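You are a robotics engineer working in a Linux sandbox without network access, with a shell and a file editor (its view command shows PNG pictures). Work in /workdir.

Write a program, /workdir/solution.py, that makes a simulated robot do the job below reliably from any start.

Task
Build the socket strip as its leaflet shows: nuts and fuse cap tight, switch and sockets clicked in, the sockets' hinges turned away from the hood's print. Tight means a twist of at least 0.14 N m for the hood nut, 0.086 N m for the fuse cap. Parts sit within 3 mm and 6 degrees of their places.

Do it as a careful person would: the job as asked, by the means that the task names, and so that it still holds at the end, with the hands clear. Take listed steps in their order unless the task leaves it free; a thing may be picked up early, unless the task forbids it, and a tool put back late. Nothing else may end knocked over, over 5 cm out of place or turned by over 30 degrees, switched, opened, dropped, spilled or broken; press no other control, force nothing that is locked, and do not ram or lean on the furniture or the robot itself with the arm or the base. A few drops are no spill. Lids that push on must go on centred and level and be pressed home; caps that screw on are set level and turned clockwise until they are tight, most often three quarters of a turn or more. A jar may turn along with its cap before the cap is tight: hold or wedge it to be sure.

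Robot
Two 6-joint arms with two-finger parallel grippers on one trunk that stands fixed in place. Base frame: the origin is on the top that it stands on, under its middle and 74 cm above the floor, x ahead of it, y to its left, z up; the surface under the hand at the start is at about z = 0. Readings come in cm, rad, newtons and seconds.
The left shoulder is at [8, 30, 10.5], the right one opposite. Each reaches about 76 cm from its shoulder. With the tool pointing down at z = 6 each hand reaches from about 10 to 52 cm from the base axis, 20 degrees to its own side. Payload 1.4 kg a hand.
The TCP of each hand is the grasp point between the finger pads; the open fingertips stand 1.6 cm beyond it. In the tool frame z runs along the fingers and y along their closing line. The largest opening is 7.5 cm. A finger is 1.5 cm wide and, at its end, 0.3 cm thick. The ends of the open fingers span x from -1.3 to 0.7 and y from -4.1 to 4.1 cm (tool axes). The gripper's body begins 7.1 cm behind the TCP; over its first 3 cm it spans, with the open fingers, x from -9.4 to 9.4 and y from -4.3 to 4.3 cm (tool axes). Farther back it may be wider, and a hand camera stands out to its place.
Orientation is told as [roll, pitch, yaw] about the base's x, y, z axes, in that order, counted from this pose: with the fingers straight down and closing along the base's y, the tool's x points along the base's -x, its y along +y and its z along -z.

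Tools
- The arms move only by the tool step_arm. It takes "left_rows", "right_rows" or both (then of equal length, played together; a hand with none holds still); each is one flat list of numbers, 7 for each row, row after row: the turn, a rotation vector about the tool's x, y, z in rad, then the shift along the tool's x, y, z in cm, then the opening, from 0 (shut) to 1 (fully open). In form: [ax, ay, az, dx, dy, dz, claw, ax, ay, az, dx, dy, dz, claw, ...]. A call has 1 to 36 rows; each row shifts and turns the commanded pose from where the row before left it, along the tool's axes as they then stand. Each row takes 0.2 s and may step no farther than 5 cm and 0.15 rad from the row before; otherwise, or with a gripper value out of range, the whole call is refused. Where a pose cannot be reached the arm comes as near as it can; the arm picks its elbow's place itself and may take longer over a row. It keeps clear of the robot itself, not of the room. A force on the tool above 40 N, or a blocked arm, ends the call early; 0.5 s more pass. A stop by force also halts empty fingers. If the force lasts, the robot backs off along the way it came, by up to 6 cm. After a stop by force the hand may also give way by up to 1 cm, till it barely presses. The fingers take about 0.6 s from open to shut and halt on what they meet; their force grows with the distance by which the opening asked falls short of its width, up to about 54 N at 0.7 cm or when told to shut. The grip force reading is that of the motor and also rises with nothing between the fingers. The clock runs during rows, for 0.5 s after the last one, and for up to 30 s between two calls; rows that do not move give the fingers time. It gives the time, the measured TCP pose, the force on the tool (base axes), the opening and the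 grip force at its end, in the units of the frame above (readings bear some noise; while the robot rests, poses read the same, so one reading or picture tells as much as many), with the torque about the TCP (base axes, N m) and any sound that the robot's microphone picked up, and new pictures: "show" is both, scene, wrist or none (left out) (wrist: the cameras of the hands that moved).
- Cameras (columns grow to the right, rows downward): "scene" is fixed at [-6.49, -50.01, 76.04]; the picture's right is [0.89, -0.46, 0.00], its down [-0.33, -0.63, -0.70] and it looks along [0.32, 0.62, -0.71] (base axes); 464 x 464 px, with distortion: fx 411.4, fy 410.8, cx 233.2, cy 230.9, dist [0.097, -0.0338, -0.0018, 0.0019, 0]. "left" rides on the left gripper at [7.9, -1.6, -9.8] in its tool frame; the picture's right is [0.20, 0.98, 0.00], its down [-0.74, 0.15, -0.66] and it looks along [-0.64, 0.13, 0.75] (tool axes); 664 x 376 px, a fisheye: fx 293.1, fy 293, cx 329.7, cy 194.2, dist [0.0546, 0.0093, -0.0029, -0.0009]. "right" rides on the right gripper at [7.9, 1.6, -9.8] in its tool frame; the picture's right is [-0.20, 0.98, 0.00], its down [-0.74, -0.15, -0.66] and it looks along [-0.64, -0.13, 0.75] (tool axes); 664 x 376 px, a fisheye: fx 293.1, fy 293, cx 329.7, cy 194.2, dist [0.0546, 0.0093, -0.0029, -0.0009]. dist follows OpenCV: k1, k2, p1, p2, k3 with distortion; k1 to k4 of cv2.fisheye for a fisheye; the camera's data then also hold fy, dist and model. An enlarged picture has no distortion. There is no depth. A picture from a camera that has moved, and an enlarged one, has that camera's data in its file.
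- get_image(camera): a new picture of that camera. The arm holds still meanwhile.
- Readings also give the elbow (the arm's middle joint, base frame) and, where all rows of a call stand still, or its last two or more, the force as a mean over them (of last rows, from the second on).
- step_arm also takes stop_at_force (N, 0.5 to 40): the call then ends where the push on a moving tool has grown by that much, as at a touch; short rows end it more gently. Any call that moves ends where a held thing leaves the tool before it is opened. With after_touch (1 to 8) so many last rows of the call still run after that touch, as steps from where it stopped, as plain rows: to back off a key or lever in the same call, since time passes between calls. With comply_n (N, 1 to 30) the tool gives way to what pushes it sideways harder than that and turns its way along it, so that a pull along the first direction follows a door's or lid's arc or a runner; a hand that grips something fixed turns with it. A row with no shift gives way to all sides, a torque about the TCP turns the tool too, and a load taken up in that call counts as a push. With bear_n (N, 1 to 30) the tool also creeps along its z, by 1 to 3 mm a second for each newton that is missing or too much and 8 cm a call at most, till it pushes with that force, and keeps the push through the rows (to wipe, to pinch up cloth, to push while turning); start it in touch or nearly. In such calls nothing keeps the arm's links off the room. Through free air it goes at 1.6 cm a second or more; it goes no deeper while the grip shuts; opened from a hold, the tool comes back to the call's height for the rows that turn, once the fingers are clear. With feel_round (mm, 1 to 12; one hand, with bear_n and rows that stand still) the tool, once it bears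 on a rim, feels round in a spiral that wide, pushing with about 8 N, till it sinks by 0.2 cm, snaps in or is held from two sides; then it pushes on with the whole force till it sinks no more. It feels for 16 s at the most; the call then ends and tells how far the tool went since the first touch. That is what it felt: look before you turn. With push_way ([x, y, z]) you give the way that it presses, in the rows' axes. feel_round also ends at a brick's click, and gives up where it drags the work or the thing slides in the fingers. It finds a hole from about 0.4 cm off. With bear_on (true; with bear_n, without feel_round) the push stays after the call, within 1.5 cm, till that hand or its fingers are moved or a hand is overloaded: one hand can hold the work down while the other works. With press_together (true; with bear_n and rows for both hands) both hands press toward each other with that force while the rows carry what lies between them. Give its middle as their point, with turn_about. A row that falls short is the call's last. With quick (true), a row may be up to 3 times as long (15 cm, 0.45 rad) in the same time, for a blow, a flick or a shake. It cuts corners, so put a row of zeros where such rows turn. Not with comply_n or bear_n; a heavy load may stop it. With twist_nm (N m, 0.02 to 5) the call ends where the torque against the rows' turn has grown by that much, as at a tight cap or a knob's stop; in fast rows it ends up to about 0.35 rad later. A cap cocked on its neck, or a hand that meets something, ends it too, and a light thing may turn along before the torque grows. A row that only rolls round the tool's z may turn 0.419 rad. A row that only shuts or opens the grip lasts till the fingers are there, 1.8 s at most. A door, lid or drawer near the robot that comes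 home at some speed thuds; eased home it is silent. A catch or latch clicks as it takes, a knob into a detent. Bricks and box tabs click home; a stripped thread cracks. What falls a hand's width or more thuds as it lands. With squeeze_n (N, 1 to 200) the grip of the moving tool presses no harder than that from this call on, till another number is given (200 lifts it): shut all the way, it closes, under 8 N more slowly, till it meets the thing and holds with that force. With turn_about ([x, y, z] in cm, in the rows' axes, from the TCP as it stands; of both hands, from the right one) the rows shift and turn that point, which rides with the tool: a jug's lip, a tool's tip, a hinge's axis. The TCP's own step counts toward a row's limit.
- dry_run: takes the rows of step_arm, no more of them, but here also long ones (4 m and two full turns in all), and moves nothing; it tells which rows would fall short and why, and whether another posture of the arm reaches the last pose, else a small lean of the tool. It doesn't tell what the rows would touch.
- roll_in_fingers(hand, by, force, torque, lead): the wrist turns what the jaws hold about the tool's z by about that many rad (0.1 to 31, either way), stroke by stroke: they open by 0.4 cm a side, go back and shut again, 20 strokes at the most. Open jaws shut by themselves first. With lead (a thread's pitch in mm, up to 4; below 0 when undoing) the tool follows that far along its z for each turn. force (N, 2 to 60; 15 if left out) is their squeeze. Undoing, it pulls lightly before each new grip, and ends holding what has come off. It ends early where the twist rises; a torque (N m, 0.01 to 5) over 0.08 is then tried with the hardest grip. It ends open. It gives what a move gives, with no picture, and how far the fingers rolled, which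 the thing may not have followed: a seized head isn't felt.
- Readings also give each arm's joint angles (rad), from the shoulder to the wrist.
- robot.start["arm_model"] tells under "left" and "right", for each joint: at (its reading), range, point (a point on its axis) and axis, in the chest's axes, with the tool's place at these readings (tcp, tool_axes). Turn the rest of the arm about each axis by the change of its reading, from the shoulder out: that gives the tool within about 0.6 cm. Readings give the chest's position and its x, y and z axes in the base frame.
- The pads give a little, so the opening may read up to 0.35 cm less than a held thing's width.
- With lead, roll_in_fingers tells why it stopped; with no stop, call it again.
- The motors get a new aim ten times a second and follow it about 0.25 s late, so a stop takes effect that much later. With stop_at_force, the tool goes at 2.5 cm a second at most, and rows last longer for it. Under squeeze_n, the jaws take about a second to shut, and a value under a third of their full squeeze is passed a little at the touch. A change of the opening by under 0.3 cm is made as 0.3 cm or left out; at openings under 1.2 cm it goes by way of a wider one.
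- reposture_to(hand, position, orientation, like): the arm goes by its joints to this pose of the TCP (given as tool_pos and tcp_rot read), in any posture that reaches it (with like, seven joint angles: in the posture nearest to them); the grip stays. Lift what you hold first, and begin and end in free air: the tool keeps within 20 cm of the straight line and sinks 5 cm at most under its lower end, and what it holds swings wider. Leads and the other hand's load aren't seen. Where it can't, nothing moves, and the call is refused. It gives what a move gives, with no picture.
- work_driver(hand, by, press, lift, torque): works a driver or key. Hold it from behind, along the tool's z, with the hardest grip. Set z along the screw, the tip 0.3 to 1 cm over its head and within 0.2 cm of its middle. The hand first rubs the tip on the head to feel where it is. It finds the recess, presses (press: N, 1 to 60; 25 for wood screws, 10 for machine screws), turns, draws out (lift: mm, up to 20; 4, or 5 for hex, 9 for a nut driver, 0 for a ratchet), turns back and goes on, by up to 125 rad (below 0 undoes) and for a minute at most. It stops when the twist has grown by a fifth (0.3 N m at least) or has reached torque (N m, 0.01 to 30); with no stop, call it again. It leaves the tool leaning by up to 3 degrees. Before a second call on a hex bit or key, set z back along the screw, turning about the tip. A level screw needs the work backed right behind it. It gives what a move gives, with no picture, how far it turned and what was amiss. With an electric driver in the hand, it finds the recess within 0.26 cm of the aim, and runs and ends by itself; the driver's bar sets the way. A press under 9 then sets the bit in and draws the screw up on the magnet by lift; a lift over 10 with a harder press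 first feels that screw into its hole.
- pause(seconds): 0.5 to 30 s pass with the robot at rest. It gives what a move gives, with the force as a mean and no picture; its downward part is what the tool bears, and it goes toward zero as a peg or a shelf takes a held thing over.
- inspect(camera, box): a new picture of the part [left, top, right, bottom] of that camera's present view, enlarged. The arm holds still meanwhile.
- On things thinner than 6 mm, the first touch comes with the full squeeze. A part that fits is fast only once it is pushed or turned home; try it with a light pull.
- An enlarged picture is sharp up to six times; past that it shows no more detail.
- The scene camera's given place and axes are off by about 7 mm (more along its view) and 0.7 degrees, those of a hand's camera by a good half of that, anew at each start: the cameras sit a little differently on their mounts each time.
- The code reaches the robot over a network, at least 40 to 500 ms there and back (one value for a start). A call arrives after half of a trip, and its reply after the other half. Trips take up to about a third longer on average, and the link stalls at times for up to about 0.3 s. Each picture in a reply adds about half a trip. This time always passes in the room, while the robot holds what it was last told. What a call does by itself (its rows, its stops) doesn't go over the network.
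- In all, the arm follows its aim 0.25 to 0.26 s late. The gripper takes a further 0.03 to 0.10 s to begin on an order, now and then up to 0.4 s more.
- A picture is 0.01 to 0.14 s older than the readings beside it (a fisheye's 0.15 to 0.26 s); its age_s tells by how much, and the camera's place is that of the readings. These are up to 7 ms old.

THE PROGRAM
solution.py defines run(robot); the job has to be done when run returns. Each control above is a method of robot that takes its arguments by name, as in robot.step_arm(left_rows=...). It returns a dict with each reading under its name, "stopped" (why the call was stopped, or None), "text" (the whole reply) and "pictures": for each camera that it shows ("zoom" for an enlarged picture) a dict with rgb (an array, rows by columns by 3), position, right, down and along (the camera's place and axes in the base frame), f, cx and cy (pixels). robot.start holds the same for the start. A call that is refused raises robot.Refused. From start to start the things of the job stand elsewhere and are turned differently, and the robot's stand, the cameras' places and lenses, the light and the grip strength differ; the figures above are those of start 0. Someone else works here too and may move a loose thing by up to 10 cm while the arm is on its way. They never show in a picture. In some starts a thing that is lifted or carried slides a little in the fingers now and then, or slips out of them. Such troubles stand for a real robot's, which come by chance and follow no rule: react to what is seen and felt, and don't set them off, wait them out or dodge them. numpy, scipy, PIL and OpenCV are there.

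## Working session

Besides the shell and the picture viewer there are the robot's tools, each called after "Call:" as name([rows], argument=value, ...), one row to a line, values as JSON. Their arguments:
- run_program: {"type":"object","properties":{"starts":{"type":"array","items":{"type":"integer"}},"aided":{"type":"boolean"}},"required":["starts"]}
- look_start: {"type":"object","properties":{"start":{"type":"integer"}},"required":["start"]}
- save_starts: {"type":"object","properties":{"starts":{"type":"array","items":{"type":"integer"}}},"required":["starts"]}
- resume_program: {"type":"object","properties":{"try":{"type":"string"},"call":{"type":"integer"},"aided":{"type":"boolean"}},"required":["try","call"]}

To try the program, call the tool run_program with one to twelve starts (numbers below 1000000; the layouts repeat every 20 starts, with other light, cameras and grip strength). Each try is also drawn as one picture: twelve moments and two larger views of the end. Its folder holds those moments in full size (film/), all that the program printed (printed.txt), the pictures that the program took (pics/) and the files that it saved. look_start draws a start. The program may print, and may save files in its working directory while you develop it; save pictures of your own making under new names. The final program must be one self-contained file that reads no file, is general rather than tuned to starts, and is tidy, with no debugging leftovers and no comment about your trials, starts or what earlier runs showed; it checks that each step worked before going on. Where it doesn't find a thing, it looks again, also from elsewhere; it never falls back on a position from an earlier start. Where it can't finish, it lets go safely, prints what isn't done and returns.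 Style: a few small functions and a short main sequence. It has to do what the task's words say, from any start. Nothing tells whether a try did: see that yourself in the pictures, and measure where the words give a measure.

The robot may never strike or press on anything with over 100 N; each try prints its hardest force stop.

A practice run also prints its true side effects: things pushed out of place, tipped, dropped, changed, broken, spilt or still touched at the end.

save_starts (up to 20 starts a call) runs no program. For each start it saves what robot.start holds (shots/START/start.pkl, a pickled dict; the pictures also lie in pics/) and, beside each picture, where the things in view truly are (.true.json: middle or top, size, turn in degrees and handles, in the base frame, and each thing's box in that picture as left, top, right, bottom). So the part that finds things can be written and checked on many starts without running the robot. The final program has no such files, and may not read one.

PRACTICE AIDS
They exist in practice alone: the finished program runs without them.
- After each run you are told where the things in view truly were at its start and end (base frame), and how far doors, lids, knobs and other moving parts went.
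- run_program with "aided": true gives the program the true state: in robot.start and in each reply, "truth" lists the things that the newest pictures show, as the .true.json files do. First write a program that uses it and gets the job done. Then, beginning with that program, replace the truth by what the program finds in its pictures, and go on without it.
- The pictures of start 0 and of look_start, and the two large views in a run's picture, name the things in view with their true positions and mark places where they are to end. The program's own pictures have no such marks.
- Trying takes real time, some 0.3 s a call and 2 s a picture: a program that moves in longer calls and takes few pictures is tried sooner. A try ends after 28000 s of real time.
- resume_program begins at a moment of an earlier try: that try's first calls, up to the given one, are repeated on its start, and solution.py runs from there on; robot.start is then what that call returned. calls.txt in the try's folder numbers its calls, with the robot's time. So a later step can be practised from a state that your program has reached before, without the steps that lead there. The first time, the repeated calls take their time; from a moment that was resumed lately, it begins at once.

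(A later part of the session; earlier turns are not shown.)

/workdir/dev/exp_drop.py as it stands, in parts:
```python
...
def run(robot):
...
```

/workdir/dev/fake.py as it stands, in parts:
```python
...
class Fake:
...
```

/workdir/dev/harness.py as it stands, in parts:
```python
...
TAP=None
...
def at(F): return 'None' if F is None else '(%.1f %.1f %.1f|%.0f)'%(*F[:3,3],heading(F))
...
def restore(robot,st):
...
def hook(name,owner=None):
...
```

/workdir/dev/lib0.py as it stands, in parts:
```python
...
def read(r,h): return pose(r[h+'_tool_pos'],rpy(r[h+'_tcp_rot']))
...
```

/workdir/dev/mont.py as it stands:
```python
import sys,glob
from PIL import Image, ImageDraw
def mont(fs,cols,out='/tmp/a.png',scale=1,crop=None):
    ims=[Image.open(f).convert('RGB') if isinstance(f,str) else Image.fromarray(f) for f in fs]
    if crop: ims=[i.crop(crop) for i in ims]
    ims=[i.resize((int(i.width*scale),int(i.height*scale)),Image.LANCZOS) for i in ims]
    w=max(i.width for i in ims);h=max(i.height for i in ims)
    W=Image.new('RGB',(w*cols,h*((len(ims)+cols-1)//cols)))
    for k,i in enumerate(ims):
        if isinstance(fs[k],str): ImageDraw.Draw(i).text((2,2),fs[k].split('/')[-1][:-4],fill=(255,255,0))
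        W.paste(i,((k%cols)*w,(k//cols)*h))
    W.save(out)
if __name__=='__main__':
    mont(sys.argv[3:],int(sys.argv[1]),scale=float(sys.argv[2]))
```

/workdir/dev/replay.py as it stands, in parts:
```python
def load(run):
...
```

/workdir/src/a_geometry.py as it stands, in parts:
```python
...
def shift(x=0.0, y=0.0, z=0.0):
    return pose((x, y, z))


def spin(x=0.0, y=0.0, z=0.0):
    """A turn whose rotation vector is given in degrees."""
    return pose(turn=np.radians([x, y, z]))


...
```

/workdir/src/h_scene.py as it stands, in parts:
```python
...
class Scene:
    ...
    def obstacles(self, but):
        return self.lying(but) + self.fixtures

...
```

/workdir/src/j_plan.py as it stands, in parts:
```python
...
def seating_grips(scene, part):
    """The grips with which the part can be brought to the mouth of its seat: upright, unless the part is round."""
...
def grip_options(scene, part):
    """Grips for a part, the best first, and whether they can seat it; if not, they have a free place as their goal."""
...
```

Call:
run_program(starts=[282,283,286,289,293,297], aided=true)

```text
start 282: the program ran to its end; ended at 535 s after 263 calls; force stops 0; side effects: none; picture: runs/046_start282/film.png
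truly, at the start (base frame, cm): strip base middle [33.5, 14.6, 2.9], turned -96.0 degrees; brown bus bar middle [28.9, 36.3, 0.7], turned 4.0 degrees; green bus bar middle [46.1, 42.7, 0.7], turned -178.0 degrees; blue bus bar middle [29.8, 33.2, 0.7], turned -3.0 degrees; terminal block middle [22.3, 23.5, 0.8], turned 75.0 degrees; strip gland middle [19.9, 18.0, 1.2], turned -22.0 degrees; strip hood middle [46.6, 12.4, 1.9], turned 81.0 degrees; cartridge fuse middle [50.7, 34.8, 2.0], turned -88.0 degrees; hood nut middle [52.9, -10.6, 0.6], turned 116.0 degrees; hood nut middle [40.6, -12.9, 0.6], turned -101.0 degrees; snap-in socket middle [14.8, -6.8, 1.8], turned -42.0 degrees; snap-in socket middle [12.1, 3.0, 1.8], turned -52.0 degrees; snap-in socket middle [34.5, -11.7, 1.8], turned 22.0 degrees; rocker switch middle [21.1, 10.8, 1.4], turned 124.0 degrees; fuse cap middle [24.8, -17.0, 0.8], turned 140.0 degrees; rail nut middle [40.3, -30.5, 0.9], turned -90.0 degrees
truly, at the end (base frame, cm): strip base middle [33.5, 14.6, 2.9], turned -96.0 degrees; brown bus bar middle [28.9, 36.3, 0.7], turned 4.0 degrees; green bus bar middle [46.1, 42.2, 0.3], turned -178.0 degrees; blue bus bar middle [16.9, 6.5, 0.7], turned -28.0 degrees; terminal block middle [22.2, 23.4, 0.8], turned 76.0 degrees; strip gland middle [25.2, 26.0, 1.3], turned 109.0 degrees; strip hood middle [46.6, 12.4, 1.9], turned 81.0 degrees; cartridge fuse middle [50.7, 34.8, 2.0], turned -88.0 degrees; hood nut middle [52.9, -10.6, 0.6], turned 116.0 degrees; hood nut middle [40.6, -12.9, 0.6], turned -101.0 degrees; snap-in socket middle [12.1, 3.0, 1.8], turned -52.0 degrees; snap-in socket middle [24.8, -13.2, 1.8], turned 33.0 degrees; rocker switch middle [21.1, 10.8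, 1.4], turned 124.0 degrees; mounting rail middle [29.8, -37.0, 0.4], turned 0.0 degrees; slide-in gland middle [33.0, -30.5, 1.2], turned -90.0 degrees; earth bar middle [26.3, -27.5, 1.1], turned -90.0 degrees
truly, parts that move: socket lid turns from 0 (shut) to 115 (open) degrees: -0 at the start, -0 to -0 on the way, -0 at the end
blue bar fell [31. 27.  2.] tilt 7 foot [0.0, 3.2] -> held (1, 72s) [27. 40.  8.] tilt 1 foot [6.8, 8.4]
nut SETUP FAIL the right arm is too short
cap fell [ 23. -16.   1.] tilt 0 foot [0.0, 1.6] -> held (1, 38s) [ 23. -16.   7.] tilt 5 foot [6.3, 8.1]
socket fell [31. -9.  2.] tilt 0 foot [0.0, 3.7] -> held (1, 43s) [31. -9.  8.] tilt 1 foot [5.6, 9.4]
gland fell [25. 26.  1.] tilt 116 foot [-0.8, 3.4] | the left fingers missed their grip | no hand can take the gland | no hand can take the gland
green bar fell [46. 42.  0.] tilt 90 foot [0.0, 0.6] | no hand can take the green bar | no hand can take the green bar | no hand can take the green bar

start 283: the program ran to its end; ended at 485 s after 257 calls; force stops 0; side effects: none; picture: runs/046_start283/film.png
truly, at the start (base frame, cm): strip base middle [33.1, 19.3, 2.9], turned -86.0 degrees; brown bus bar middle [18.1, 44.5, 0.7], turned -2.0 degrees; green bus bar middle [17.8, 38.0, 0.7], turned 174.0 degrees; blue bus bar middle [39.7, 39.6, 0.7], turned 174.0 degrees; strip gland middle [48.9, 45.3, 1.2], turned 42.0 degrees; strip hood middle [45.4, 18.4, 1.9], turned -78.0 degrees; cartridge fuse middle [31.7, 45.0, 2.0], turned -99.0 degrees; hood nut middle [16.0, 21.2, 0.6], turned 15.0 degrees; hood nut middle [33.1, -2.4, 0.6], turned 57.0 degrees; snap-in socket middle [18.3, 9.2, 1.8], turned -19.0 degrees; snap-in socket middle [23.8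, -5.3, 1.8], turned -88.0 degrees; snap-in socket middle [50.8, -7.2, 1.8], turned -151.0 degrees; rocker switch middle [22.7, 19.9, 1.4], turned -73.0 degrees; fuse cap middle [10.0, -0.8, 0.8], turned -109.0 degrees; rail nut middle [40.3, -20.5, 0.9], turned -90.0 degrees; cover nut middle [46.3, -23.5, 0.7], turned -90.0 degrees
truly, at the end (base frame, cm): strip base middle [33.1, 19.3, 2.9], turned -86.0 degrees; brown bus bar middle [17.2, 15.3, 0.7], turned -148.0 degrees; green bus bar middle [19.4, 35.3, 0.3], turned 166.0 degrees; blue bus bar middle [17.3, 45.2, 0.7], turned 151.0 degrees; strip gland middle [48.9, 45.3, 1.2], turned 42.0 degrees; strip hood middle [45.4, 18.4, 1.9], turned -78.0 degrees; cartridge fuse middle [31.7, 45.0, 2.0], turned -99.0 degrees; hood nut middle [16.0, 21.2, 0.6], turned 15.0 degrees; hood nut middle [33.1, -2.4, 0.6], turned 57.0 degrees; snap-in socket middle [18.3, 9.2, 1.8], turned -19.0 degrees; snap-in socket middle [23.8, -5.3, 1.8], turned -88.0 degrees; snap-in socket middle [15.6, 26.8, 1.8], turned 7.0 degrees; rocker switch middle [17.2, -0.6, 1.4], turned 1.0 degrees; fuse cap middle [10.0, -0.8, 0.8], turned -109.0 degrees; mounting rail middle [29.8, -27.0, 0.4], turned 0.0 degrees; socket lid middle [15.7, 26.6, 3.5], turned to -0.0 degrees (shut 0.0, open 115.0)
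truly, parts that move: socket lid turns from 0 (shut) to 115 (open) degrees: -0 at the start, -0 to -0 on the way, -0 at the end; socket lid turns from 0 (shut) to 115 (open) degrees: -0 at the start, -0 to -0 on the way, -0 at the end; socket lid turns from 0 (shut) to 115 (open) degrees: -0 at the start, -0 to -0 on the way, -0 at the end; socket lid turns from 0 (shut) to 115 (open) degrees: -0 at the start, -0 to -0 on the way, -0 at the end; socket lid turns from 0 (shut) to 115 (open) degrees: -0 at the start, -0 to -0 on the way, -0 at the end; socket lid turns from 0 (shut) to 115 (open) degrees: -0 at the start, -0 to -0 on the way, -0 at the end; socket lid turns from 0 (shut) to 115 (open) degrees: -0 at the start, -0 to -0 on the way, -0 at the end; socket lid turns from 0 (shut) to 115 (open) degrees: -0 at the start, -0 to -0 on the way, -0 at the end
socket fell [48. -5.  2.] tilt 0 foot [0.0, 3.7] | the right fingers missed their grip | the arm was stopped on its way -> held (3, 174s) [21. 28.  8.] tilt 0 foot [6.0, 9.8]
switch fell [25. 21.  1.] tilt 0 foot [0.0, 2.7] -> held (1, 39s) [25. 21.  8.] tilt 1 foot [7.0, 9.8]
brown bar fell [20. 44.  1.] tilt 0 foot [0.0, 1.4] -> held (1, 30s) [20. 44.  8.] tilt 1 foot [7.0, 8.6]
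blue bar fell [40. 38.  1.] tilt 0 foot [0.0, 1.4] -> held (1, 31s) [40. 38.  7.] tilt 1 foot [6.6, 8.2]
green bar fell [19. 35.  0.] tilt 90 foot [0.0, 0.6] | no hand can take the green bar | no hand can take the green bar | no hand can take the green bar

start 286: the program ran to its end; ended at 528 s after 260 calls; force stops 0; side effects: none; picture: runs/046_start286/film.png
truly, at the start (base frame, cm): strip base middle [31.9, 11.2, 2.9], turned -87.0 degrees; brown bus bar middle [28.0, 37.7, 0.7], turned -1.0 degrees; green bus bar middle [39.0, 40.6, 0.7], turned 88.0 degrees; blue bus bar middle [29.3, 32.2, 0.7], turned 14.0 degrees; terminal block middle [15.5, 35.4, 0.8], turned -38.0 degrees; strip gland middle [21.9, 5.5, 1.2], turned -63.0 degrees; strip hood middle [44.0, 9.6, 1.9], turned -87.0 degrees; cartridge fuse middle [52.5, 27.8, 2.0], turned -108.0 degrees; hood nut middle [19.7, 11.4, 0.6], turned -116.0 degrees; hood nut middle [15.7, 7.1, 0.6], turned -82.0 degrees; snap-in socket middle [23.2, -12.1, 1.8], turned 94.0 degrees; snap-in socket middle [14.9, -15.2, 1.8], turned 106.0 degrees; snap-in socket middle [39.4, -12.9, 1.8], turned 83.0 degrees; rocker switch middle [21.2, 24.5, 1.4], turned -131.0 degrees; fuse cap middle [21.0, -3.8, 0.8], turned 26.0 degrees; rail nut middle [40.3, -30.5, 0.9], turned -90.0 degrees
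truly, at the end (base frame, cm): strip base middle [31.9, 11.2, 2.9], turned -87.0 degrees; brown bus bar middle [28.0, 37.7, 0.7], turned -1.0 degrees; green bus bar middle [16.8, -6.6, 0.7], turned -1.0 degrees; blue bus bar middle [29.3, 32.2, 0.7], turned 14.0 degrees; terminal block middle [15.5, 35.4, 0.8], turned -38.0 degrees; strip gland middle [17.9, 18.6, 1.2], turned -60.0 degrees; strip hood middle [44.0, 9.6, 1.9], turned -87.0 degrees; cartridge fuse middle [52.5, 27.8, 2.0], turned -108.0 degrees; hood nut middle [19.3, 11.3, 0.6], turned 77.0 degrees; hood nut middle [15.7, 7.1, 0.6], turned -82.0 degrees; snap-in socket middle [23.2, -12.0, 1.8], turned 93.0 degrees; snap-in socket middle [19.0, 25.1, 1.8], turned 179.0 degrees; snap-in socket middle [38.1, -13.9, 1.8], turned 102.0 degrees; rocker switch middle [16.7, 1.4, 1.4], turned -1.0 degrees; fuse cap middle [21.0, -3.8, 0.8], turned 26.0 degrees; socket lid middle [19.0, 25.3, 3.5], turned to -0.0 degrees (shut 0.0, open 115.0)
truly, parts that move: socket lid turns from 0 (shut) to 115 (open) degrees: -0 at the start, -0 to -0 on the way, -0 at the end
socket fell [ 38. -14.   2.] tilt 0 foot [0.0, 3.7] | the left fingers missed their grip | no hand can take the socket | no hand can take the socket
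switch fell [22. 23.  1.] tilt 0 foot [0.0, 2.7] -> held (1, 36s) [22. 23.  8.] tilt 1 foot [7.0, 9.7]
gland fell [24. 11.  1.] tilt 0 foot [0.0, 2.4] -> held (1, 35s) [24. 11.  8.] tilt 1 foot [7.0, 9.5]
socket fell [ 17. -10.   2.] tilt 68 foot [-0.9, 5.1] -> held (1, 92s) [25.  1.  8.] tilt 1 foot [5.8, 9.5]
green bar fell [39. 35.  1.] tilt 0 foot [0.0, 1.4] -> held (1, 41s) [39. 35.  7.] tilt 1 foot [6.5, 8.1]
nut fell [21. 17.  1.] tilt 0 foot [0.0, 1.2] -> held (1, 35s) [21. 17.  8.] tilt 1 foot [7.0, 8.2]

start 289: the program ran to its end; ended at 496 s after 205 calls; force stops 0; side effects: none; picture: runs/046_start289/film.png
truly, at the start (base frame, cm): strip base middle [33.6, 31.6, 2.9], turned -95.0 degrees; brown bus bar middle [35.7, 61.9, 0.7], turned 108.0 degrees; green bus bar middle [13.2, 49.1, 0.7], turned 81.0 degrees; blue bus bar middle [30.2, 52.0, 0.7], turned 4.0 degrees; terminal block middle [12.1, 37.2, 0.8], turned -1.0 degrees; strip gland middle [45.7, 59.7, 1.2], turned 39.0 degrees; strip hood middle [46.5, 26.1, 1.9], turned -97.0 degrees; hood nut middle [22.6, 42.3, 0.6], turned -72.0 degrees; hood nut middle [12.0, 23.0, 0.6], turned 19.0 degrees; snap-in socket middle [13.6, 5.9, 1.8], turned -166.0 degrees; snap-in socket middle [22.6, 6.3, 1.8], turned -55.0 degrees; snap-in socket middle [22.0, 33.0, 1.8], turned 90.0 degrees; rocker switch middle [18.5, 24.5, 1.4], turned 132.0 degrees; fuse cap middle [33.0, 9.0, 0.8], turned -81.0 degrees; breaker box cover middle [45.2, -34.0, 3.8], turned -90.0 degrees; scrap tray middle [22.8, 72.0, 1.8], turned -90.0 degrees
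truly, at the end (base frame, cm): strip base middle [33.6, 31.6, 2.9], turned -95.0 degrees; brown bus bar middle [17.4, 13.3, 0.7], turned 1.0 degrees; green bus bar middle [13.2, 49.1, 0.7], turned 81.0 degrees; blue bus bar middle [30.2, 52.0, 0.7], turned 4.0 degrees; terminal block middle [11.0, 34.4, 0.8], turned 3.0 degrees; strip gland middle [45.7, 59.7, 1.2], turned 39.0 degrees; strip hood middle [46.5, 26.1, 1.9], turned -97.0 degrees; hood nut middle [16.9, 41.3, 0.6], turned 83.0 degrees; hood nut middle [12.0, 23.0, 0.6], turned 19.0 degrees; snap-in socket middle [13.6, 5.9, 1.8], turned -166.0 degrees; snap-in socket middle [22.6, 6.3, 1.8], turned -55.0 degrees; snap-in socket middle [21.8, 21.9, 2.0], turned -2.0 degrees; rocker switch middle [17.2, 23.5, 1.4], turned 97.0 degrees; fuse cap middle [33.0, 9.0, 0.8], turned -81.0 degrees; socket lid middle [21.8, 22.1, 0.3], turned to -0.0 degrees (shut 0.0, open 115.0); breaker box base middle [27.9, -34.0, 4.0], turned -90.0 degrees
truly, parts that move: socket lid turns from 0 (shut) to 115 (open) degrees: -0 at the start, -0 to -0 on the way, -0 at the end; socket lid turns from 0 (shut) to 115 (open) degrees: -0 at the start, -0 to -0 on the way, -0 at the end; socket lid turns from 0 (shut) to 115 (open) degrees: -0 at the start, -0 to -0 on the way, -0 at the end; socket lid turns from 0 (shut) to 115 (open) degrees: -0 at the start, -0 to -0 on the way, -0 at the end; socket lid turns from 0 (shut) to 115 (open) degrees: -0 at the start, -0 to -0 on the way, -0 at the end; socket lid turns from 0 (shut) to 115 (open) degrees: -0 at the start, -0 to -0 on the way, -0 at the end; socket lid turns from 0 (shut) to 115 (open) degrees: -0 at the start, -0 to -0 on the way, -0 at the end
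block SETUP FAIL the left fingers missed their grip
brown bar fell [36. 58.  1.] tilt 5 foot [0.0, 2.7] -> held (1, 44s) [37. 58.  8.] tilt 3 foot [7.0, 8.6]
socket fell [22. 22.  2.] tilt 180 foot [0.2, 3.9] | the left fingers missed their grip | the left fingers missed their grip | the left fingers missed their grip
nut fell [26. 45.  1.] tilt 0 foot [0.0, 1.2] -> held (1, 30s) [26. 44.  8.] tilt 1 foot [7.0, 8.2]

start 293: the program ran to its end; ended at 621 s after 325 calls; force stops 0; side effects: st socket1 lid is still touched; picture: runs/046_start293/film.png
truly, at the start (base frame, cm): strip base middle [32.9, 29.7, 2.9], turned -87.0 degrees; brown bus bar middle [31.2, 60.1, 0.7], turned -178.0 degrees; green bus bar middle [12.8, 49.8, 0.7], turned -121.0 degrees; blue bus bar middle [52.3, 49.4, 0.7], turned 98.0 degrees; terminal block middle [29.6, 50.0, 0.8], turned 175.0 degrees; strip gland middle [15.6, 25.3, 1.2], turned -63.0 degrees; strip hood middle [42.8, 30.2, 1.9], turned -88.0 degrees; cartridge fuse middle [44.2, 52.6, 2.0], turned -119.0 degrees; hood nut middle [15.1, 30.9, 0.6], turned -69.0 degrees; hood nut middle [51.9, 25.8, 0.6], turned 173.0 degrees; snap-in socket middle [23.0, 13.9, 1.8], turned 80.0 degrees; snap-in socket middle [34.9, 7.9, 1.8], turned -78.0 degrees; snap-in socket middle [46.2, 6.0, 1.8], turned -148.0 degrees; rocker switch middle [23.3, 44.0, 1.4], turned -31.0 degrees; fuse cap middle [22.8, 38.2, 0.8], turned 143.0 degrees; breaker box cover middle [45.2, -34.0, 3.8], turned -90.0 degrees
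truly, at the end (base frame, cm): strip base middle [32.9, 29.7, 2.9], turned -87.0 degrees; brown bus bar middle [31.2, 60.1, 0.7], turned -178.0 degrees; green bus bar middle [12.8, 49.8, 0.7], turned -121.0 degrees; blue bus bar middle [52.3, 49.4, 0.7], turned 98.0 degrees; terminal block middle [34.5, 49.6, 0.8], turned -166.0 degrees; strip gland middle [15.6, 25.3, 1.2], turned -63.0 degrees; strip hood middle [41.4, 32.8, 1.9], turned -88.0 degrees; cartridge fuse middle [44.2, 52.6, 2.0], turned -119.0 degrees; hood nut middle [17.7, 1.2, 0.6], turned 120.0 degrees; hood nut middle [17.8, 7.8, 0.6], turned 77.0 degrees; snap-in socket middle [26.0, 9.6, 2.0], turned 47.0 degrees; snap-in socket middle [27.0, 3.2, 2.7], turned -35.0 degrees; snap-in socket middle [21.0, 29.8, 1.8], turned -2.0 degrees; rocker switch middle [17.2, 39.4, 1.4], turned -62.0 degrees; fuse cap middle [16.8, 15.9, 0.8], turned -50.0 degrees; socket lid middle [25.9, 9.7, 0.3], turned to -0.0 degrees (shut 0.0, open 115.0)
truly, parts that move: socket lid turns from 0 (shut) to 115 (open) degrees: -0 at the start, -0 to 7.4 on the way, -0 at the end
nut fell [14. 32.  8.] tilt 5 foot [7.0, 8.4] -> held (1, 3s) [34. 30. 14.] tilt 21 foot [13.4, 15.6]
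nut fell [47. 29.  1.] tilt 0 foot [0.0, 1.2] -> held (1, 31s) [47. 29.  8.] tilt 1 foot [7.7, 8.9]
block fell [34. 50.  1.] tilt 180 foot [0.0, 1.5] | no hand can take the block | no hand can take the block | no hand can take the block
switch fell [25. 43.  1.] tilt 0 foot [0.0, 2.7] -> held (1, 33s) [25. 43.  8.] tilt 1 foot [7.0, 9.8]
socket fell [35.  8.  2.] tilt 0 foot [0.0, 3.7] -> held (1, 77s) [27.  4.  8.] tilt 1 foot [5.8, 9.5]
cap fell [25. 40.  1.] tilt 90 foot [-0.4, 2.3] | the arm was stopped on its way -> held (2, 83s) [18. 16.  8.] tilt 1 foot [7.1, 8.7]
socket fell [27.  3.  3.] tilt 109 foot [-0.3, 5.6] | the left fingers missed their grip ABORT

start 297: the program ran to its end; ended at 509 s after 271 calls; force stops 0; side effects: none; picture: runs/046_start297/film.png
truly, at the start (base frame, cm): strip base middle [34.3, 21.5, 2.9], turned -90.0 degrees; brown bus bar middle [30.4, 45.0, 0.7], turned -10.0 degrees; green bus bar middle [31.1, 49.4, 0.7], turned 0.0 degrees; blue bus bar middle [18.5, 35.7, 0.7], turned -106.0 degrees; terminal block middle [25.4, 15.2, 0.8], turned 86.0 degrees; strip gland middle [22.8, 22.4, 1.2], turned 14.0 degrees; strip hood middle [46.4, 16.3, 1.9], turned 85.0 degrees; cartridge fuse middle [43.1, 38.2, 2.0], turned -67.0 degrees; hood nut middle [17.5, 5.5, 0.6], turned -31.0 degrees; hood nut middle [19.1, 14.0, 0.6], turned -126.0 degrees; snap-in socket middle [35.2, -6.7, 1.8], turned -94.0 degrees; snap-in socket middle [26.5, 0.3, 1.8], turned 164.0 degrees; snap-in socket middle [48.7, -8.6, 1.8], turned -112.0 degrees; rocker switch middle [25.0, 32.5, 1.4], turned -129.0 degrees; fuse cap middle [16.6, -5.9, 0.8], turned 87.0 degrees; rail nut middle [40.3, -20.5, 0.9], turned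 -90.0 degrees
truly, at the end (base frame, cm): strip base middle [34.3, 21.5, 2.9], turned -90.0 degrees; brown bus bar middle [21.2, 29.5, 0.7], turned 60.0 degrees; green bus bar middle [31.1, 49.4, 0.7], turned 0.0 degrees; blue bus bar middle [18.5, 35.7, 0.7], turned -106.0 degrees; terminal block middle [22.9, -4.4, 0.8], turned 177.0 degrees; strip gland middle [22.8, 22.4, 1.2], turned 14.0 degrees; strip hood middle [46.4, 16.3, 1.9], turned 85.0 degrees; cartridge fuse middle [43.1, 38.2, 2.0], turned -67.0 degrees; hood nut middle [17.3, -0.4, 0.6], turned 140.0 degrees; snap-in socket middle [35.2, -6.7, 1.8], turned -94.0 degrees; snap-in socket middle [16.9, 47.4, 1.8], turned 59.0 degrees; snap-in socket middle [17.0, 13.4, 1.8], turned 120.0 degrees; rocker switch middle [15.7, -6.7, 1.2], turned 24.0 degrees; socket lid middle [35.0, -6.7, 3.5], turned to -0.0 degrees (shut 0.0, open 115.0); neutral bar middle [21.3, -17.5, 1.1], turned -90.0 degrees; earth bar middle [26.3, -17.5, 1.1], turned -90.0 degrees
truly, parts that move: socket lid turns from 0 (shut) to 115 (open) degrees: -0 at the start, -0 to -0 on the way, -0 at the end
socket fell [28.  4.  2.] tilt 0 foot [0.0, 3.7] -> held (1, 41s) [28.  4.  8.] tilt 1 foot [5.6, 9.4]
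cap fell [19. -5.  1.] tilt 0 foot [0.0, 1.6] | no hand can take the cap | no hand can take the cap | no hand can take the cap
switch fell [26. 32.  1.] tilt 0 foot [0.0, 2.7] -> held (1, 32s) [26. 32.  8.] tilt 1 foot [7.1, 9.8]
nut fell [23. 10.  1.] tilt 0 foot [0.0, 1.2] -> held (1, 24s) [23. 10.  8.] tilt 1 foot [7.0, 8.2]
socket fell [48. -8.  2.] tilt 0 foot [0.0, 3.7] -> held (1, 75s) [25. -3.  8.] tilt 1 foot [5.7, 9.5]
brown bar fell [32. 42.  1.] tilt 0 foot [0.0, 1.4] -> held (1, 31s) [32. 42.  8.] tilt 1 foot [6.7, 8.3]
block fell [26. 20.  1.] tilt 0 foot [0.0, 1.5] -> held (1, 29s) [26. 20.  8.] tilt 1 foot [7.1, 8.6]
```

```bash
cd /workdir; show(){ awk -v p="$2" '$0~"CHECKPOINT"{b=""} {b=b"\n"$0} $0~p{print b; b=""}' runs/046_start$1/res.txt | cut -c1-190; }; show 282 'CHECKPOINT cap' | tail -3; grep -n -B3 -A12 'CHECKPOINT nut' runs/046_start282/res.txt | cut -c1-180; echo; show 283 'RESULT socket'; show 286 'RESULT socket.*no hand'; grep -A8 'CHECKPOINT block' runs/046_start289/res.txt | cut -c1-180; show 297 'RESULT cap'
```

```text
[70 132s] ==== CHECKPOINT cap
13-[53 96s] pick blue bar (27.1 40.7 0.0|179) left cost 4.6 yaw 180 tilt 0 lean 0 to (35.0 10.3 0.9|82)
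14-[58 102s]    grip off (-7 -3 -7|-0.6 +0.3 -0.2) w 0.48
15-[63 113s] RESULT blue bar fell [31. 27.  2.] tilt 7 foot [0.0, 3.2] -> held (1, 72s) [27. 40.  8.] tilt 1 foot [6.8, 8.4]
16:[63 113s] ==== CHECKPOINT nut
17-[68 126s] pick nut (53.0 -10.2 0.0|1) right cost 3.4 yaw 260 tilt 20 lean 0 to (29.0 -5.4 0.0|130)
18-[70 132s] ==== CHECKPOINT cap
19-[73 139s] pick cap (24.8 -17.1 0.0|140) right cost 0.5 yaw 300 tilt 0 lean 0 to (19.0 -11.4 0.0|90)
20-[79 148s]    grip off (+1 -7 -15|-0.6 +0.1 -0.0) w 1.89
21-[83 155s] DROP cap fell [ 23. -16.   1.] tilt 0 foot [0.0, 1.6]
22-[84 156s] SEARCH base
23-[88 163s] place base (33.6 14.7 0.0|-98)
24-[88 163s] SEARCH cap
25-[93 171s] place cap (22.7 -16.5 0.0|180)
26-[98 181s] pick cap (22.8 -16.5 0.0|177) left cost 6.2 yaw 120 tilt 10 lean 0 to (34.8 24.0 5.0|-128)
27-[105 192s]    grip off (-4 -4 +34|+1.8 +1.0 -0.4) w 1.85
28-[110 203s] RESULT cap fell [ 23. -16.   1.] tilt 0 foot [0.0, 1.6] -> held (1, 38s) [ 23. -16.   7.] tilt 5 foot [6.3, 8.1]


[6 8s] ==== CHECKPOINT socket
[10 14s] pick socket (50.7 -7.1 0.0|-152) right cost 3.5 yaw 270 tilt 0 lean 8 to (25.0 3.3 0.0|-150)
[15 23s]    grip off (-4 -0 +7|+0.0 +1.2 +0.1) w 4.33
[19 29s] DROP socket fell [48. -5.  2.] tilt 0 foot [0.0, 3.7]
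[20 30s] SEARCH base
[24 41s] place base (33.2 19.0 0.0|-87)
[24 41s] SEARCH socket
[28 46s] place socket (47.6 -5.3 0.0|-152)
[33 63s] pick socket (47.8 -4.9 0.0|-152) right cost 4.1 yaw 90 tilt 10 lean -8 to (41.0 -1.0 0.0|-30)
[38 74s] FAILURE the right fingers missed their grip
[40 78s] SEARCH base
[44 85s] place base (33.1 19.2 0.0|-87)
[48 94s] SEARCH socket
[52 102s] place socket (50.1 -3.7 0.0|-143)
[52 102s]    ELSEWHERE socket (47.8 -4.9 0.0|-152) -> (50.1 -3.7 0.0|-143)
[55 118s] pick socket (50.2 -3.8 0.0|-144) right cost 4.3 yaw 90 tilt 10 lean -8 to (41.0 -0.8 0.0|-30)
[59 125s]    ! stopped in row 6 (right hand): the held thing left the tool; the commanded pose is now the measured one
[61 127s] FAILURE the arm was stopped on its way
[62 128s] SEARCH base
[66 135s] place base (33.1 19.2 0.0|-87)
[66 135s] SEARCH socket
[71 143s] place socket (48.9 -6.6 0.0|159)
[76 157s] pick socket (49.0 -6.2 0.0|158) right cost 7.5 yaw 270 tilt 40 lean 0 to (21.0 27.2 0.0|180)
[81 167s]    grip off (+1 -22 -17|-0.2 -0.3 +0.4) w 4.15
[92 189s] pick socket (21.3 27.8 0.0|-179) left cost 1.3 yaw 90 tilt 0 lean 0 to (33.6 9.4 3.1|-87)
[98 203s]    grip off (+0 -0 -6|-0.1 -0.2 +0.2) w 4.3
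[103 217s] RESULT socket fell [48. -5.  2.] tilt 0 foot [0.0, 3.7] | the right fingers missed their grip | the arm was stopped on its way -> held (3, 174s) [21. 28.  8.] tilt 0 foot [6.0, 9.

[6 8s] ==== CHECKPOINT socket
[9 13s] pick socket (39.5 -12.7 0.0|82) right cost 0.9 yaw 270 tilt 0 lean 0 to (37.0 -14.8 0.0|-150)
[15 23s]    grip off (-0 -18 +21|+0.1 -0.0 -0.4) w 4.31
[19 30s] DROP socket fell [ 38. -14.   2.] tilt 0 foot [0.0, 3.7]
[20 31s] SEARCH base
[27 50s] place base (32.1 11.2 0.0|-86)
[27 50s] SEARCH socket
[32 60s] place socket (38.2 -13.8 0.0|101)
[37 77s] pick socket (38.3 -14.0 0.0|103) left cost 5.1 yaw 90 tilt -30 lean 0 to (45.0 37.2 0.0|30)
[43 89s] FAILURE the left fingers missed their grip
[45 93s] SEARCH base
[48 97s] place base (31.9 11.4 0.0|-86)
[49 105s] FAILURE no hand can take the socket
[49 105s] SEARCH base
[52 113s] place base (31.8 11.2 0.0|-86)
[53 121s] FAILURE no hand can take the socket
[53 121s] RESULT socket fell [ 38. -14.   2.] tilt 0 foot [0.0, 3.7] | the left fingers missed their grip | no hand can take the socket | no hand can take the socket
[6 9s] ==== CHECKPOINT block
[11 18s] pick block (12.1 37.3 0.0|-1) left cost 14.3 yaw 0 tilt -20 lean 16 to (19.0 47.6 0.0|120)
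[16 27s] FAILURE the left fingers missed their grip
[18 32s] ==== CHECKPOINT brown bar
[21 38s] pick brown bar (35.8 62.0 0.0|108) left cost 4.6 yaw 0 tilt 0 lean 0 to (31.2 27.6 0.9|-95)
[28 49s]    grip off (-3 -1 +11|+0.3 -0.3 +0.2) w 0.51
[32 55s] DROP brown bar fell [36. 58.  1.] tilt 5 foot [0.0, 2.7]
[33 56s] SEARCH base
[36 61s] place base (33.3 31.4 0.0|-96)

[43 86s] ==== CHECKPOINT cap
[47 98s] pick cap (16.5 -6.0 0.0|87) left cost 1.4 yaw 120 tilt 0 lean 0 to (34.3 31.0 5.0|151)
[52 104s]    grip off (-10 +12 -35|+0.7 +0.4 -0.1) w 1.88
[56 110s] DROP cap fell [19. -5.  1.] tilt 0 foot [0.0, 1.6]
[57 110s] SEARCH base
[60 116s] place base (34.4 21.6 0.0|-89)
[60 116s] SEARCH cap
[65 121s] place cap (38.5 -8.5 0.9|22)
[66 126s] FAILURE no hand can take the cap
[66 126s] SEARCH base
[69 130s] place base (34.5 21.5 0.0|-90)
[70 135s] FAILURE no hand can take the cap
[70 135s] SEARCH base
[73 139s] place base (34.4 21.5 0.0|-90)
[74 144s] FAILURE no hand can take the cap
[74 144s] RESULT cap fell [19. -5.  1.] tilt 0 foot [0.0, 1.6] | no hand can take the cap | no hand can take the cap | no hand can take the cap
```

```bash
cd /workdir && sed -n '/^\[56\]/,/^\[67\]/p' runs/046_start297/trace.txt | grep -v '  fit' | cut -c1-200; echo; sed -n '/^\[32\]/,/^\[50\]/p' runs/046_start286/trace.txt | cut -c1-220; cat dev/show.py
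```

```text
[56] step_arm {'left_rows': 1} t 109.5 [28.67, 3.63, 10.68] F [0.9, -1.5, 0.5] w 0.0 
[56] RES DROP cap fell [19. -5.  1.] tilt 0 foot [0.0, 1.6]
[57] step_arm {'left_rows': 1} t 110.5 [28.67, 3.63, 10.67] F [0.8, -0.5, 0.2] w 0.79 
[57] RES SEARCH base
[58] dry_run {'left_rows': 19} t None None F None w None every row is in reach
[59] step_arm {'left_rows': 21} t 115.6 [33.72, 21.69, 15.85] F [-0.3, -0.6, -2.6] w 7.5 
[60]   spot base q=0.75 n=1260 (34.3 21.7 -0.1|-89)
[60] RES place base (34.4 21.6 0.0|-89)
[60] RES SEARCH cap
[61] dry_run {'left_rows': 11} t None None F None w None every row is in reach
[62] step_arm {'left_rows': 13} t 121.1 [31.38, 6.63, 14.74] F [-1.9, 1.8, -0.4] w 7.5 
[65]   spot cap q=0.53 n=54 (38.7 -8.7 0.5|22)
[65] RES place cap (38.5 -8.5 0.9|22)
[66] step_arm {'left_rows': 13} t 126.4 [26.93, 34.84, 21.34] F [2.8, -0.6, 2.4] w 7.5 
[66] RES FAILURE no hand can take the cap
[66] RES SEARCH base
[67] dry_run {'left_rows': 9} t None None F None w None every row is in reach

[32]   spot socket q=0.86 n=366 (38.2 -13.8 0.0|101)
[32] RES place socket (38.2 -13.8 0.0|101)
[33] step_arm {'right_rows': 17} t 68.9 [27.47, -34.6, 20.72] F [1.4, 0.9, 1.3] w 7.5 
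[34] dry_run {'left_rows': 30} t None None F None w None every row is in reach
[35] step_arm {'left_rows': 31} t 77.1 [38.0, -13.1, 5.81] F [0.1, 0.0, 0.8] w 5.8 
[36]   fit socket q=0.83 n=440 d=[-0.37 -0.44  0.51] [0.  0.3 1.8]
[36]   spot socket q=0.82 n=438 (38.7 -14.1 0.5|103)
[36]   fit socket q=0.83 n=440 d=[-0.37 -0.44  0.51] [0.  0.3 1.8]
[36]   fit socket q=0.82 n=439 d=[-0.36 -0.44  0.51] [-0.   0.1  1.8]
[37]   fit socket q=0.81 n=426 d=[ 0.   -0.01  0.12] [0.3 0.  0.1]
[37]   spot socket q=0.81 n=430 (38.3 -14.0 0.1|103)
[37]   fit socket q=0.81 n=426 d=[ 0.   -0.01  0.12] [0.3 0.  0.1]
[37]   fit socket q=0.82 n=428 d=[ 0.01 -0.02  0.12] [ 0.1 -0.   0.1]
[37] RES pick socket (38.3 -14.0 0.0|103) left cost 5.1 yaw 90 tilt -30 lean 0 to (45.0 37.2 0.0|30)
[38] step_arm {'left_rows': 1} t 80.7 [38.4, -13.32, 4.2] F [-3.8, 9.7, -1.2] w 5.8 
[39] step_arm {'left_rows': 9} t 83.1 [38.41, -13.2, 3.92] F [-1.2, 3.4, -1.1] w 5.8 
[40] step_arm {'left_rows': 9} t 85.6 [38.39, -13.2, 3.8] F [3.1, -4.7, 0.4] w 5.8 
[41] step_arm {'left_rows': 1} t 86.4 [38.38, -13.12, 3.67] F [-2.9, 5.6, -1.6] w 5.8 
[42] step_arm {'left_rows': 1, 'squeeze_n': 45} t 87.6 [38.4, -13.15, 3.68] F [-2.8, 5.3, -0.6] w 4.9 
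[43] step_arm {'left_rows': 1} t 88.7 [38.42, -13.2, 3.82] F [-2.1, 6.3, -1.2] w 5.89 
[43] RES FAILURE the left fingers missed their grip
[44] step_arm {'left_rows': 10} t 91.3 [38.29, -13.16, 6.72] F [-3.8, 10.0, -2.0] w 5.89 
[45] step_arm {'left_rows': 6} t 93.2 [38.31, -13.18, 7.35] F [1.7, -1.7, -0.5] w 5.89 
[45] RES SEARCH base
[46] dry_run {'left_rows': 11} t None None F None w None every row is in reach
[47] step_arm {'left_rows': 13} t 96.6 [28.03, 10.24, 13.68] F [0.8, -2.3, 1.2] w 7.5 
[48]   spot base q=0.81 n=1241 (31.9 11.4 -0.2|-86)
[48] RES place base (31.9 11.4 0.0|-86)
[49] step_arm {'left_rows': 30} t 105.2 [27.12, 34.82, 20.04] F [1.9, -0.8, -0.6] w 7.5 
[49] RES FAILURE no hand can take the socket
[49] RES SEARCH base
[50] dry_run {'left_rows': 28} t None None F None w None every row is in reach
# python3 dev/show.py run cols scale gamma n n n ... : pictures of a run's log
exec(open('/workdir/dev/survey.py').read())
run,cols,scale,gamma,*ns=sys.argv[1:]; ns=[int(n) for n in ns]; log=read_log(run); next(log); ims={}
for n,nm,k,r in log:
    if n in ns: ims[n]=(255*(_unpack(r)['pictures']['zoom']['rgb']/255.)**float(gamma)).astype('uint8'); cv2.putText(ims[n],str(n),(4,20),0,.7,(255,255,0),2)
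    if n>=max(ns): break
mont([ims[n] for n in ns],int(cols),scale=float(scale))
```

```bash
cd /workdir && export OMP_NUM_THREADS=1; python3 dev/show.py 046_start297 3 0.7 0.8 63 64 65; cp /tmp/a.png /tmp/a1.png; cat > /tmp/t.py <<'E'
exec(open('/workdir/dev/prod.py').read()); exec(open('/workdir/dev/harness.py').read())
st=pickle.load(open('/workdir/runs/046_start286/state6.pkl','rb'))
class R: start=st['start']; Refused=KeyError
scene=restore(R,st)
part=[p for p in scene.kit if p.kind=='socket' and abs(p.frame[0,3]-39.4)<1][0]
for yaw in(82,103):
    part.frame=shift(38.3,-14)@spin(z=yaw)
    seating=seating_grips(scene,part); print([(g.arm.hand,g.hold.yaw,round(g.cost,1)) for g in seating])
    for g,d in itertools.islice(grip_options(scene,part),8): print(yaw,g.arm.hand,g.hold.yaw,g.tilt,g.lean,round(g.cost,1),d,at(g.goal))
E
python3 /tmp/t.py
```

```text
[('left', 90, np.float64(1.1)), ('right', 90, np.float64(2.7))]
82 right 270 0 0 0.8 False (37.0 -14.8 0.0|-150)
82 right 270 10 0 1.1 False (39.0 -16.8 0.0|30)
82 right 270 -10 0 2.1 False (37.0 -14.8 0.0|-150)
82 right 270 20 0 2.4 False (39.0 -16.8 0.0|30)
82 right 270 0 -8 3.2 False (35.0 -14.8 0.0|30)
82 right 270 10 -8 3.5 False (37.0 -16.8 0.0|30)
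82 right 270 0 8 3.5 False (35.0 -14.8 0.0|-150)
82 right 270 10 8 3.6 False (37.0 -10.8 0.0|-150)
[('left', 90, np.float64(1.1)), ('right', 90, np.float64(2.7))]
103 right 270 0 0 0.9 False (37.0 -14.8 0.0|-150)
103 right 270 10 0 1.1 False (39.0 -16.8 0.0|30)
103 right 270 20 0 2.4 False (39.0 -16.8 0.0|30)
103 right 270 -10 0 3.0 False (37.0 -14.8 0.0|-150)
103 right 270 0 -8 3.2 False (35.0 -14.8 0.0|30)
103 right 270 0 8 3.4 False (35.0 -14.8 0.0|-150)
103 right 270 10 -8 3.5 False (37.0 -16.8 0.0|30)
103 right 270 10 8 3.6 False (37.0 -10.8 0.0|-150)
```

View /tmp/a1.png

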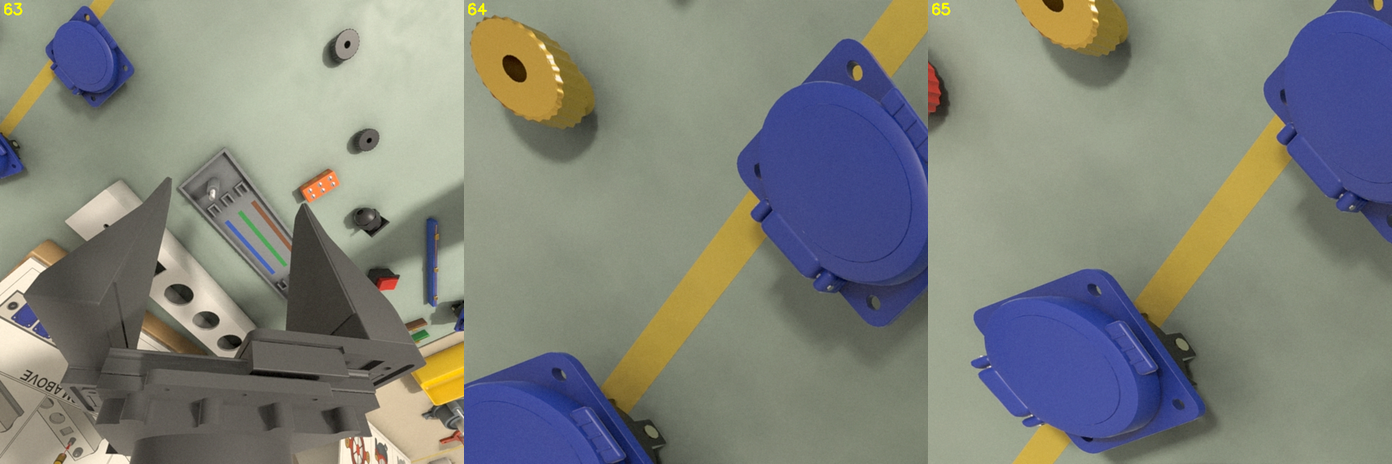

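```bash
cd /workdir && cat dev/fake.py; cat dev/grasps.py; cat dev/prod.py | head -40
```

```text
# replays a recorded run: Fake(run,first) answers each call after `first` with the recorded reply
class Done(Exception): pass
def read_log(run):
    f=open(f'/workdir/runs/{run}/log.pkl','rb')
    while True:
        try: yield pickle.load(f)
        except EOFError: return
class Fake:
    class Refused(Exception): pass
    def __init__(s,run,first=0,last=10**9):
        s.log=read_log(run); s.start=_unpack(next(s.log)); s.first=first; s.last=last
    def __getattr__(s,name):
        def call(**k):
            for n,nm,kk,r in s.log:
                if n>s.last: break
                if n>s.first:
                    assert nm==name,(n,nm,name)
                    if isinstance(r,str): raise s.Refused(r)
                    return _unpack(r)
            raise Done
        return call
def replay(run,first,last):
    """scene after replaying from a checkpoint (or the start) up to call last; also the frames of the stack"""
    d='/tmp/rp/'+run; os.makedirs(d,exist_ok=True); os.chdir(d); open('res.txt','w'); open('fits.pkl','w')
    try:
        if first: scene=resume(Fake(run,first,last),run,first,True); go_on(scene)
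        else: scene=Scene(Tap(Fake(run,0,last),0,True)); survey(scene); go_on(scene)
    except Done as e:
        tb=e.__traceback__; stack={}
        while tb: stack[tb.tb_frame.f_code.co_name]=tb.tb_frame.f_locals; tb=tb.tb_next
        return scene,stack
    return scene,{}
# python3 dev/grasps.py run first last: replay, printing the miss after each move of a grasp and the gaps to the obstacles
exec(open('/workdir/dev/prod.py').read()); exec(open('/workdir/dev/harness.py').read()); exec(open('/workdir/dev/fake.py').read())
GOAL=None
@hook('pick')
def _(f,scene,part,grip):
    global GOAL; GOAL=part.frame@tool_for(grip.hold,grip.tilt,grip.lean); hand=hand_shape(round(grip.gape,1))
    gaps=[(round(o.shape.distance(apply(inv(o.frame)@GOAL,hand.wire)).min(),1),i,o.name,hand.wire[o.shape.distance(apply(inv(o.frame)@GOAL,hand.wire)).argmin()].round(1).tolist()) for i,o in enumerate(scene.obstacles(part))]
    print(TAP.n,part.name,at(GOAL),'workplace',at(scene.workplace),sorted(gaps)[:2],'q',grip.arm.solve(GOAL).round(2),'room %.2f'%grip.arm.room(GOAL))
    try: f(scene,part,grip)
    finally: GOAL=None
@hook('play',Arm)
def _(f,arm,route,*a,**k):
    ok=f(arm,route,*a,**k)
    if GOAL is not None and not arm.load: print('   ',TAP.n,'miss',(arm.tool-GOAL)[:3,3].round(2),'aim-read',((arm.aim-arm.read)*1000).round(0),'F',arm.reading('ft_force'),arm.reading('ft_torque'))
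    return ok
replay(sys.argv[1],int(sys.argv[2]),int(sys.argv[3]))
# loads the production modules into the caller's globals:  exec(open('/workdir/dev/prod.py').read())
import glob,pickle,json,sys,os,time
sys.path.insert(0,'/workdir/dev')
_src=globals().get('SRC','/workdir/src')
for _f in sorted(glob.glob(_src+'/[a-z]_*.py')): exec(compile(open(_f).read(),_f,'exec'))
from mont import mont
np.set_printoptions(precision=3,suppress=True,linewidth=200)
def draw(pic,body,others=(),im=None,k=1.5,gain=1.):
    if im is None: im=cv2.convertScaleAbs(cv2.resize(pic.rgb,None,fx=k,fy=k,interpolation=cv2.INTER_CUBIC),alpha=gain)
    e=outline(pic,body,others,spacing=4,limit=3000)
    if len(e.points)<2: return im
    o,s=edge_offsets(pic,body.frame,e,3); ok=(s*np.exp(-.5*(o/1.6)**2)).max(1)
    for p,g in zip((pic.pixels(apply(body.frame,e.points))+.5)*k-.5,ok):
        cv2.circle(im,tuple(np.round(p*16).astype(int)),12,(0,255,255) if g>.3 else (255,0,255),-1,cv2.LINE_AA,4)
    return im
def truth(s):
    out=[]
    for c in ('scene','left','right'):
        for t in json.load(open(f'/workdir/shots/{s%20}/pics/000_{c}.true.json'))['things']:
            if not any(o['name']==t['name'] and o['centre']==t['centre'] for o in out): out.append(t)
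    return out
class Recorder:
    """wraps the robot and logs every call"""
    def __init__(s,robot): s.robot=robot; s.start=robot.start; s.Refused=robot.Refused; s.log=[]
    def __getattr__(s,name):
        f=getattr(s.robot,name)
        def call(**k):
            r=f(**k); s.log.append((name,k,dict(r))); return r
        return call
    def save(s,**extra): pickle.dump(dict(start=dict(s.start),log=s.log,**extra),open('log.pkl','wb'))
```

```bash
cd /workdir && export OMP_NUM_THREADS=1; cat > /tmp/t.py <<'E'
exec(open('/workdir/dev/exp_drop.py').read()); exec(open('/workdir/dev/fake.py').read())
os.makedirs('/tmp/rp/x',exist_ok=True); os.chdir('/tmp/rp/x')
@hook('can_reach')
def _(f,arm,tool,o):
    ok=f(arm,tool,o); print(TAP.n,'can_reach',arm.hand,at(tool),ok); return ok
@hook('relay_grips')
def _(f,scene,part,seating):
    r=f(scene,part,seating); print(TAP.n,'relay',[(g.arm.hand,g.hold.yaw,round(g.cost,1)) for g in seating],[(g.arm.hand,g.tilt,round(g.cost,1)) for g in r[:4]],part.frame.round(2).tolist()); 
    if TAP.n>30:
        for o in scene.obstacles(part): print('   ',o.name,at(o.frame))
        print([a.error.round(2) for a in scene.arms])
    return r
try: run(Fake(sys.argv[1],0,int(sys.argv[2])))
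except Done: pass
E
python3 /tmp/t.py 046_start286 36
```

```text
6 relay [('left', 90, np.float64(1.1)), ('right', 90, np.float64(2.7))] [('right', 0, np.float64(0.9)), ('right', 10, np.float64(1.1)), ('right', 20, np.float64(2.4)), ('right', -10, np.float64(2.9))] [[0.12, -0.99, 0.0, 39.4], [0.99, 0.12, 0.0, -12.9], [0.0, 0.0, 1.0, 0.0], [0.0, 0.0, 0.0, 1.0]]
7 can_reach right (39.4 -12.9 4.7|173) True
22 can_reach left (27.3 9.6 14.0|20) True
25 can_reach left (32.6 12.6 15.9|-160) True
29 can_reach right (37.9 -19.0 14.5|100) True
33 relay [('left', 90, np.float64(2.4))] [('left', -30, np.float64(5.1)), ('left', -10, np.float64(5.1)), ('left', -20, np.float64(6.1)), ('left', 30, np.float64(7.2))] [[-0.19, -0.98, 0.0, 38.18], [0.98, -0.19, 0.0, -13.79], [0.0, 0.0, 1.0, 0.0], [0.0, 0.0, 0.0, 1.0]]
    base (32.1 11.2 0.0|-86)
    holder (52.5 27.8 0.0|-108)
    brown bar (28.0 37.7 0.0|-1)
    green bar (39.0 40.6 0.0|88)
    blue bar (29.3 32.2 0.0|14)
    gland (23.1 6.1 0.0|27)
    block (15.5 35.4 0.0|-38)
    hood (44.0 9.6 0.0|-87)
    nut (19.7 11.4 0.0|-116)
    nut (15.7 7.1 0.0|-82)
    fuse (52.5 27.8 0.4|-108)
    cap (21.0 -3.8 0.0|26)
    switch (21.2 24.5 0.0|-131)
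    socket (23.2 -12.1 0.0|94)
    socket (14.9 -15.2 0.0|106)
    fixture (0.0 0.0 0.0|0)
    fixture (0.0 0.0 0.0|0)
    fixture (0.0 0.0 0.0|0)
    fixture (54.8 11.5 0.0|0)
    fixture (54.8 11.5 0.0|0)
    fixture (54.8 11.5 0.0|0)
    fixture (54.8 11.5 0.0|0)
    fixture (54.8 11.5 0.0|0)
    fixture (54.8 11.5 0.0|0)
[array([ 0.  , -0.  , -0.  , -0.05,  0.03,  0.04, -1.16, -0.35,  0.1 ]), array([ 0.  , -0.  , -0.  , -0.04,  0.02, -0.01, -1.14,  0.19, -0.13])]
34 can_reach left (37.4 -13.9 4.7|11) True
```

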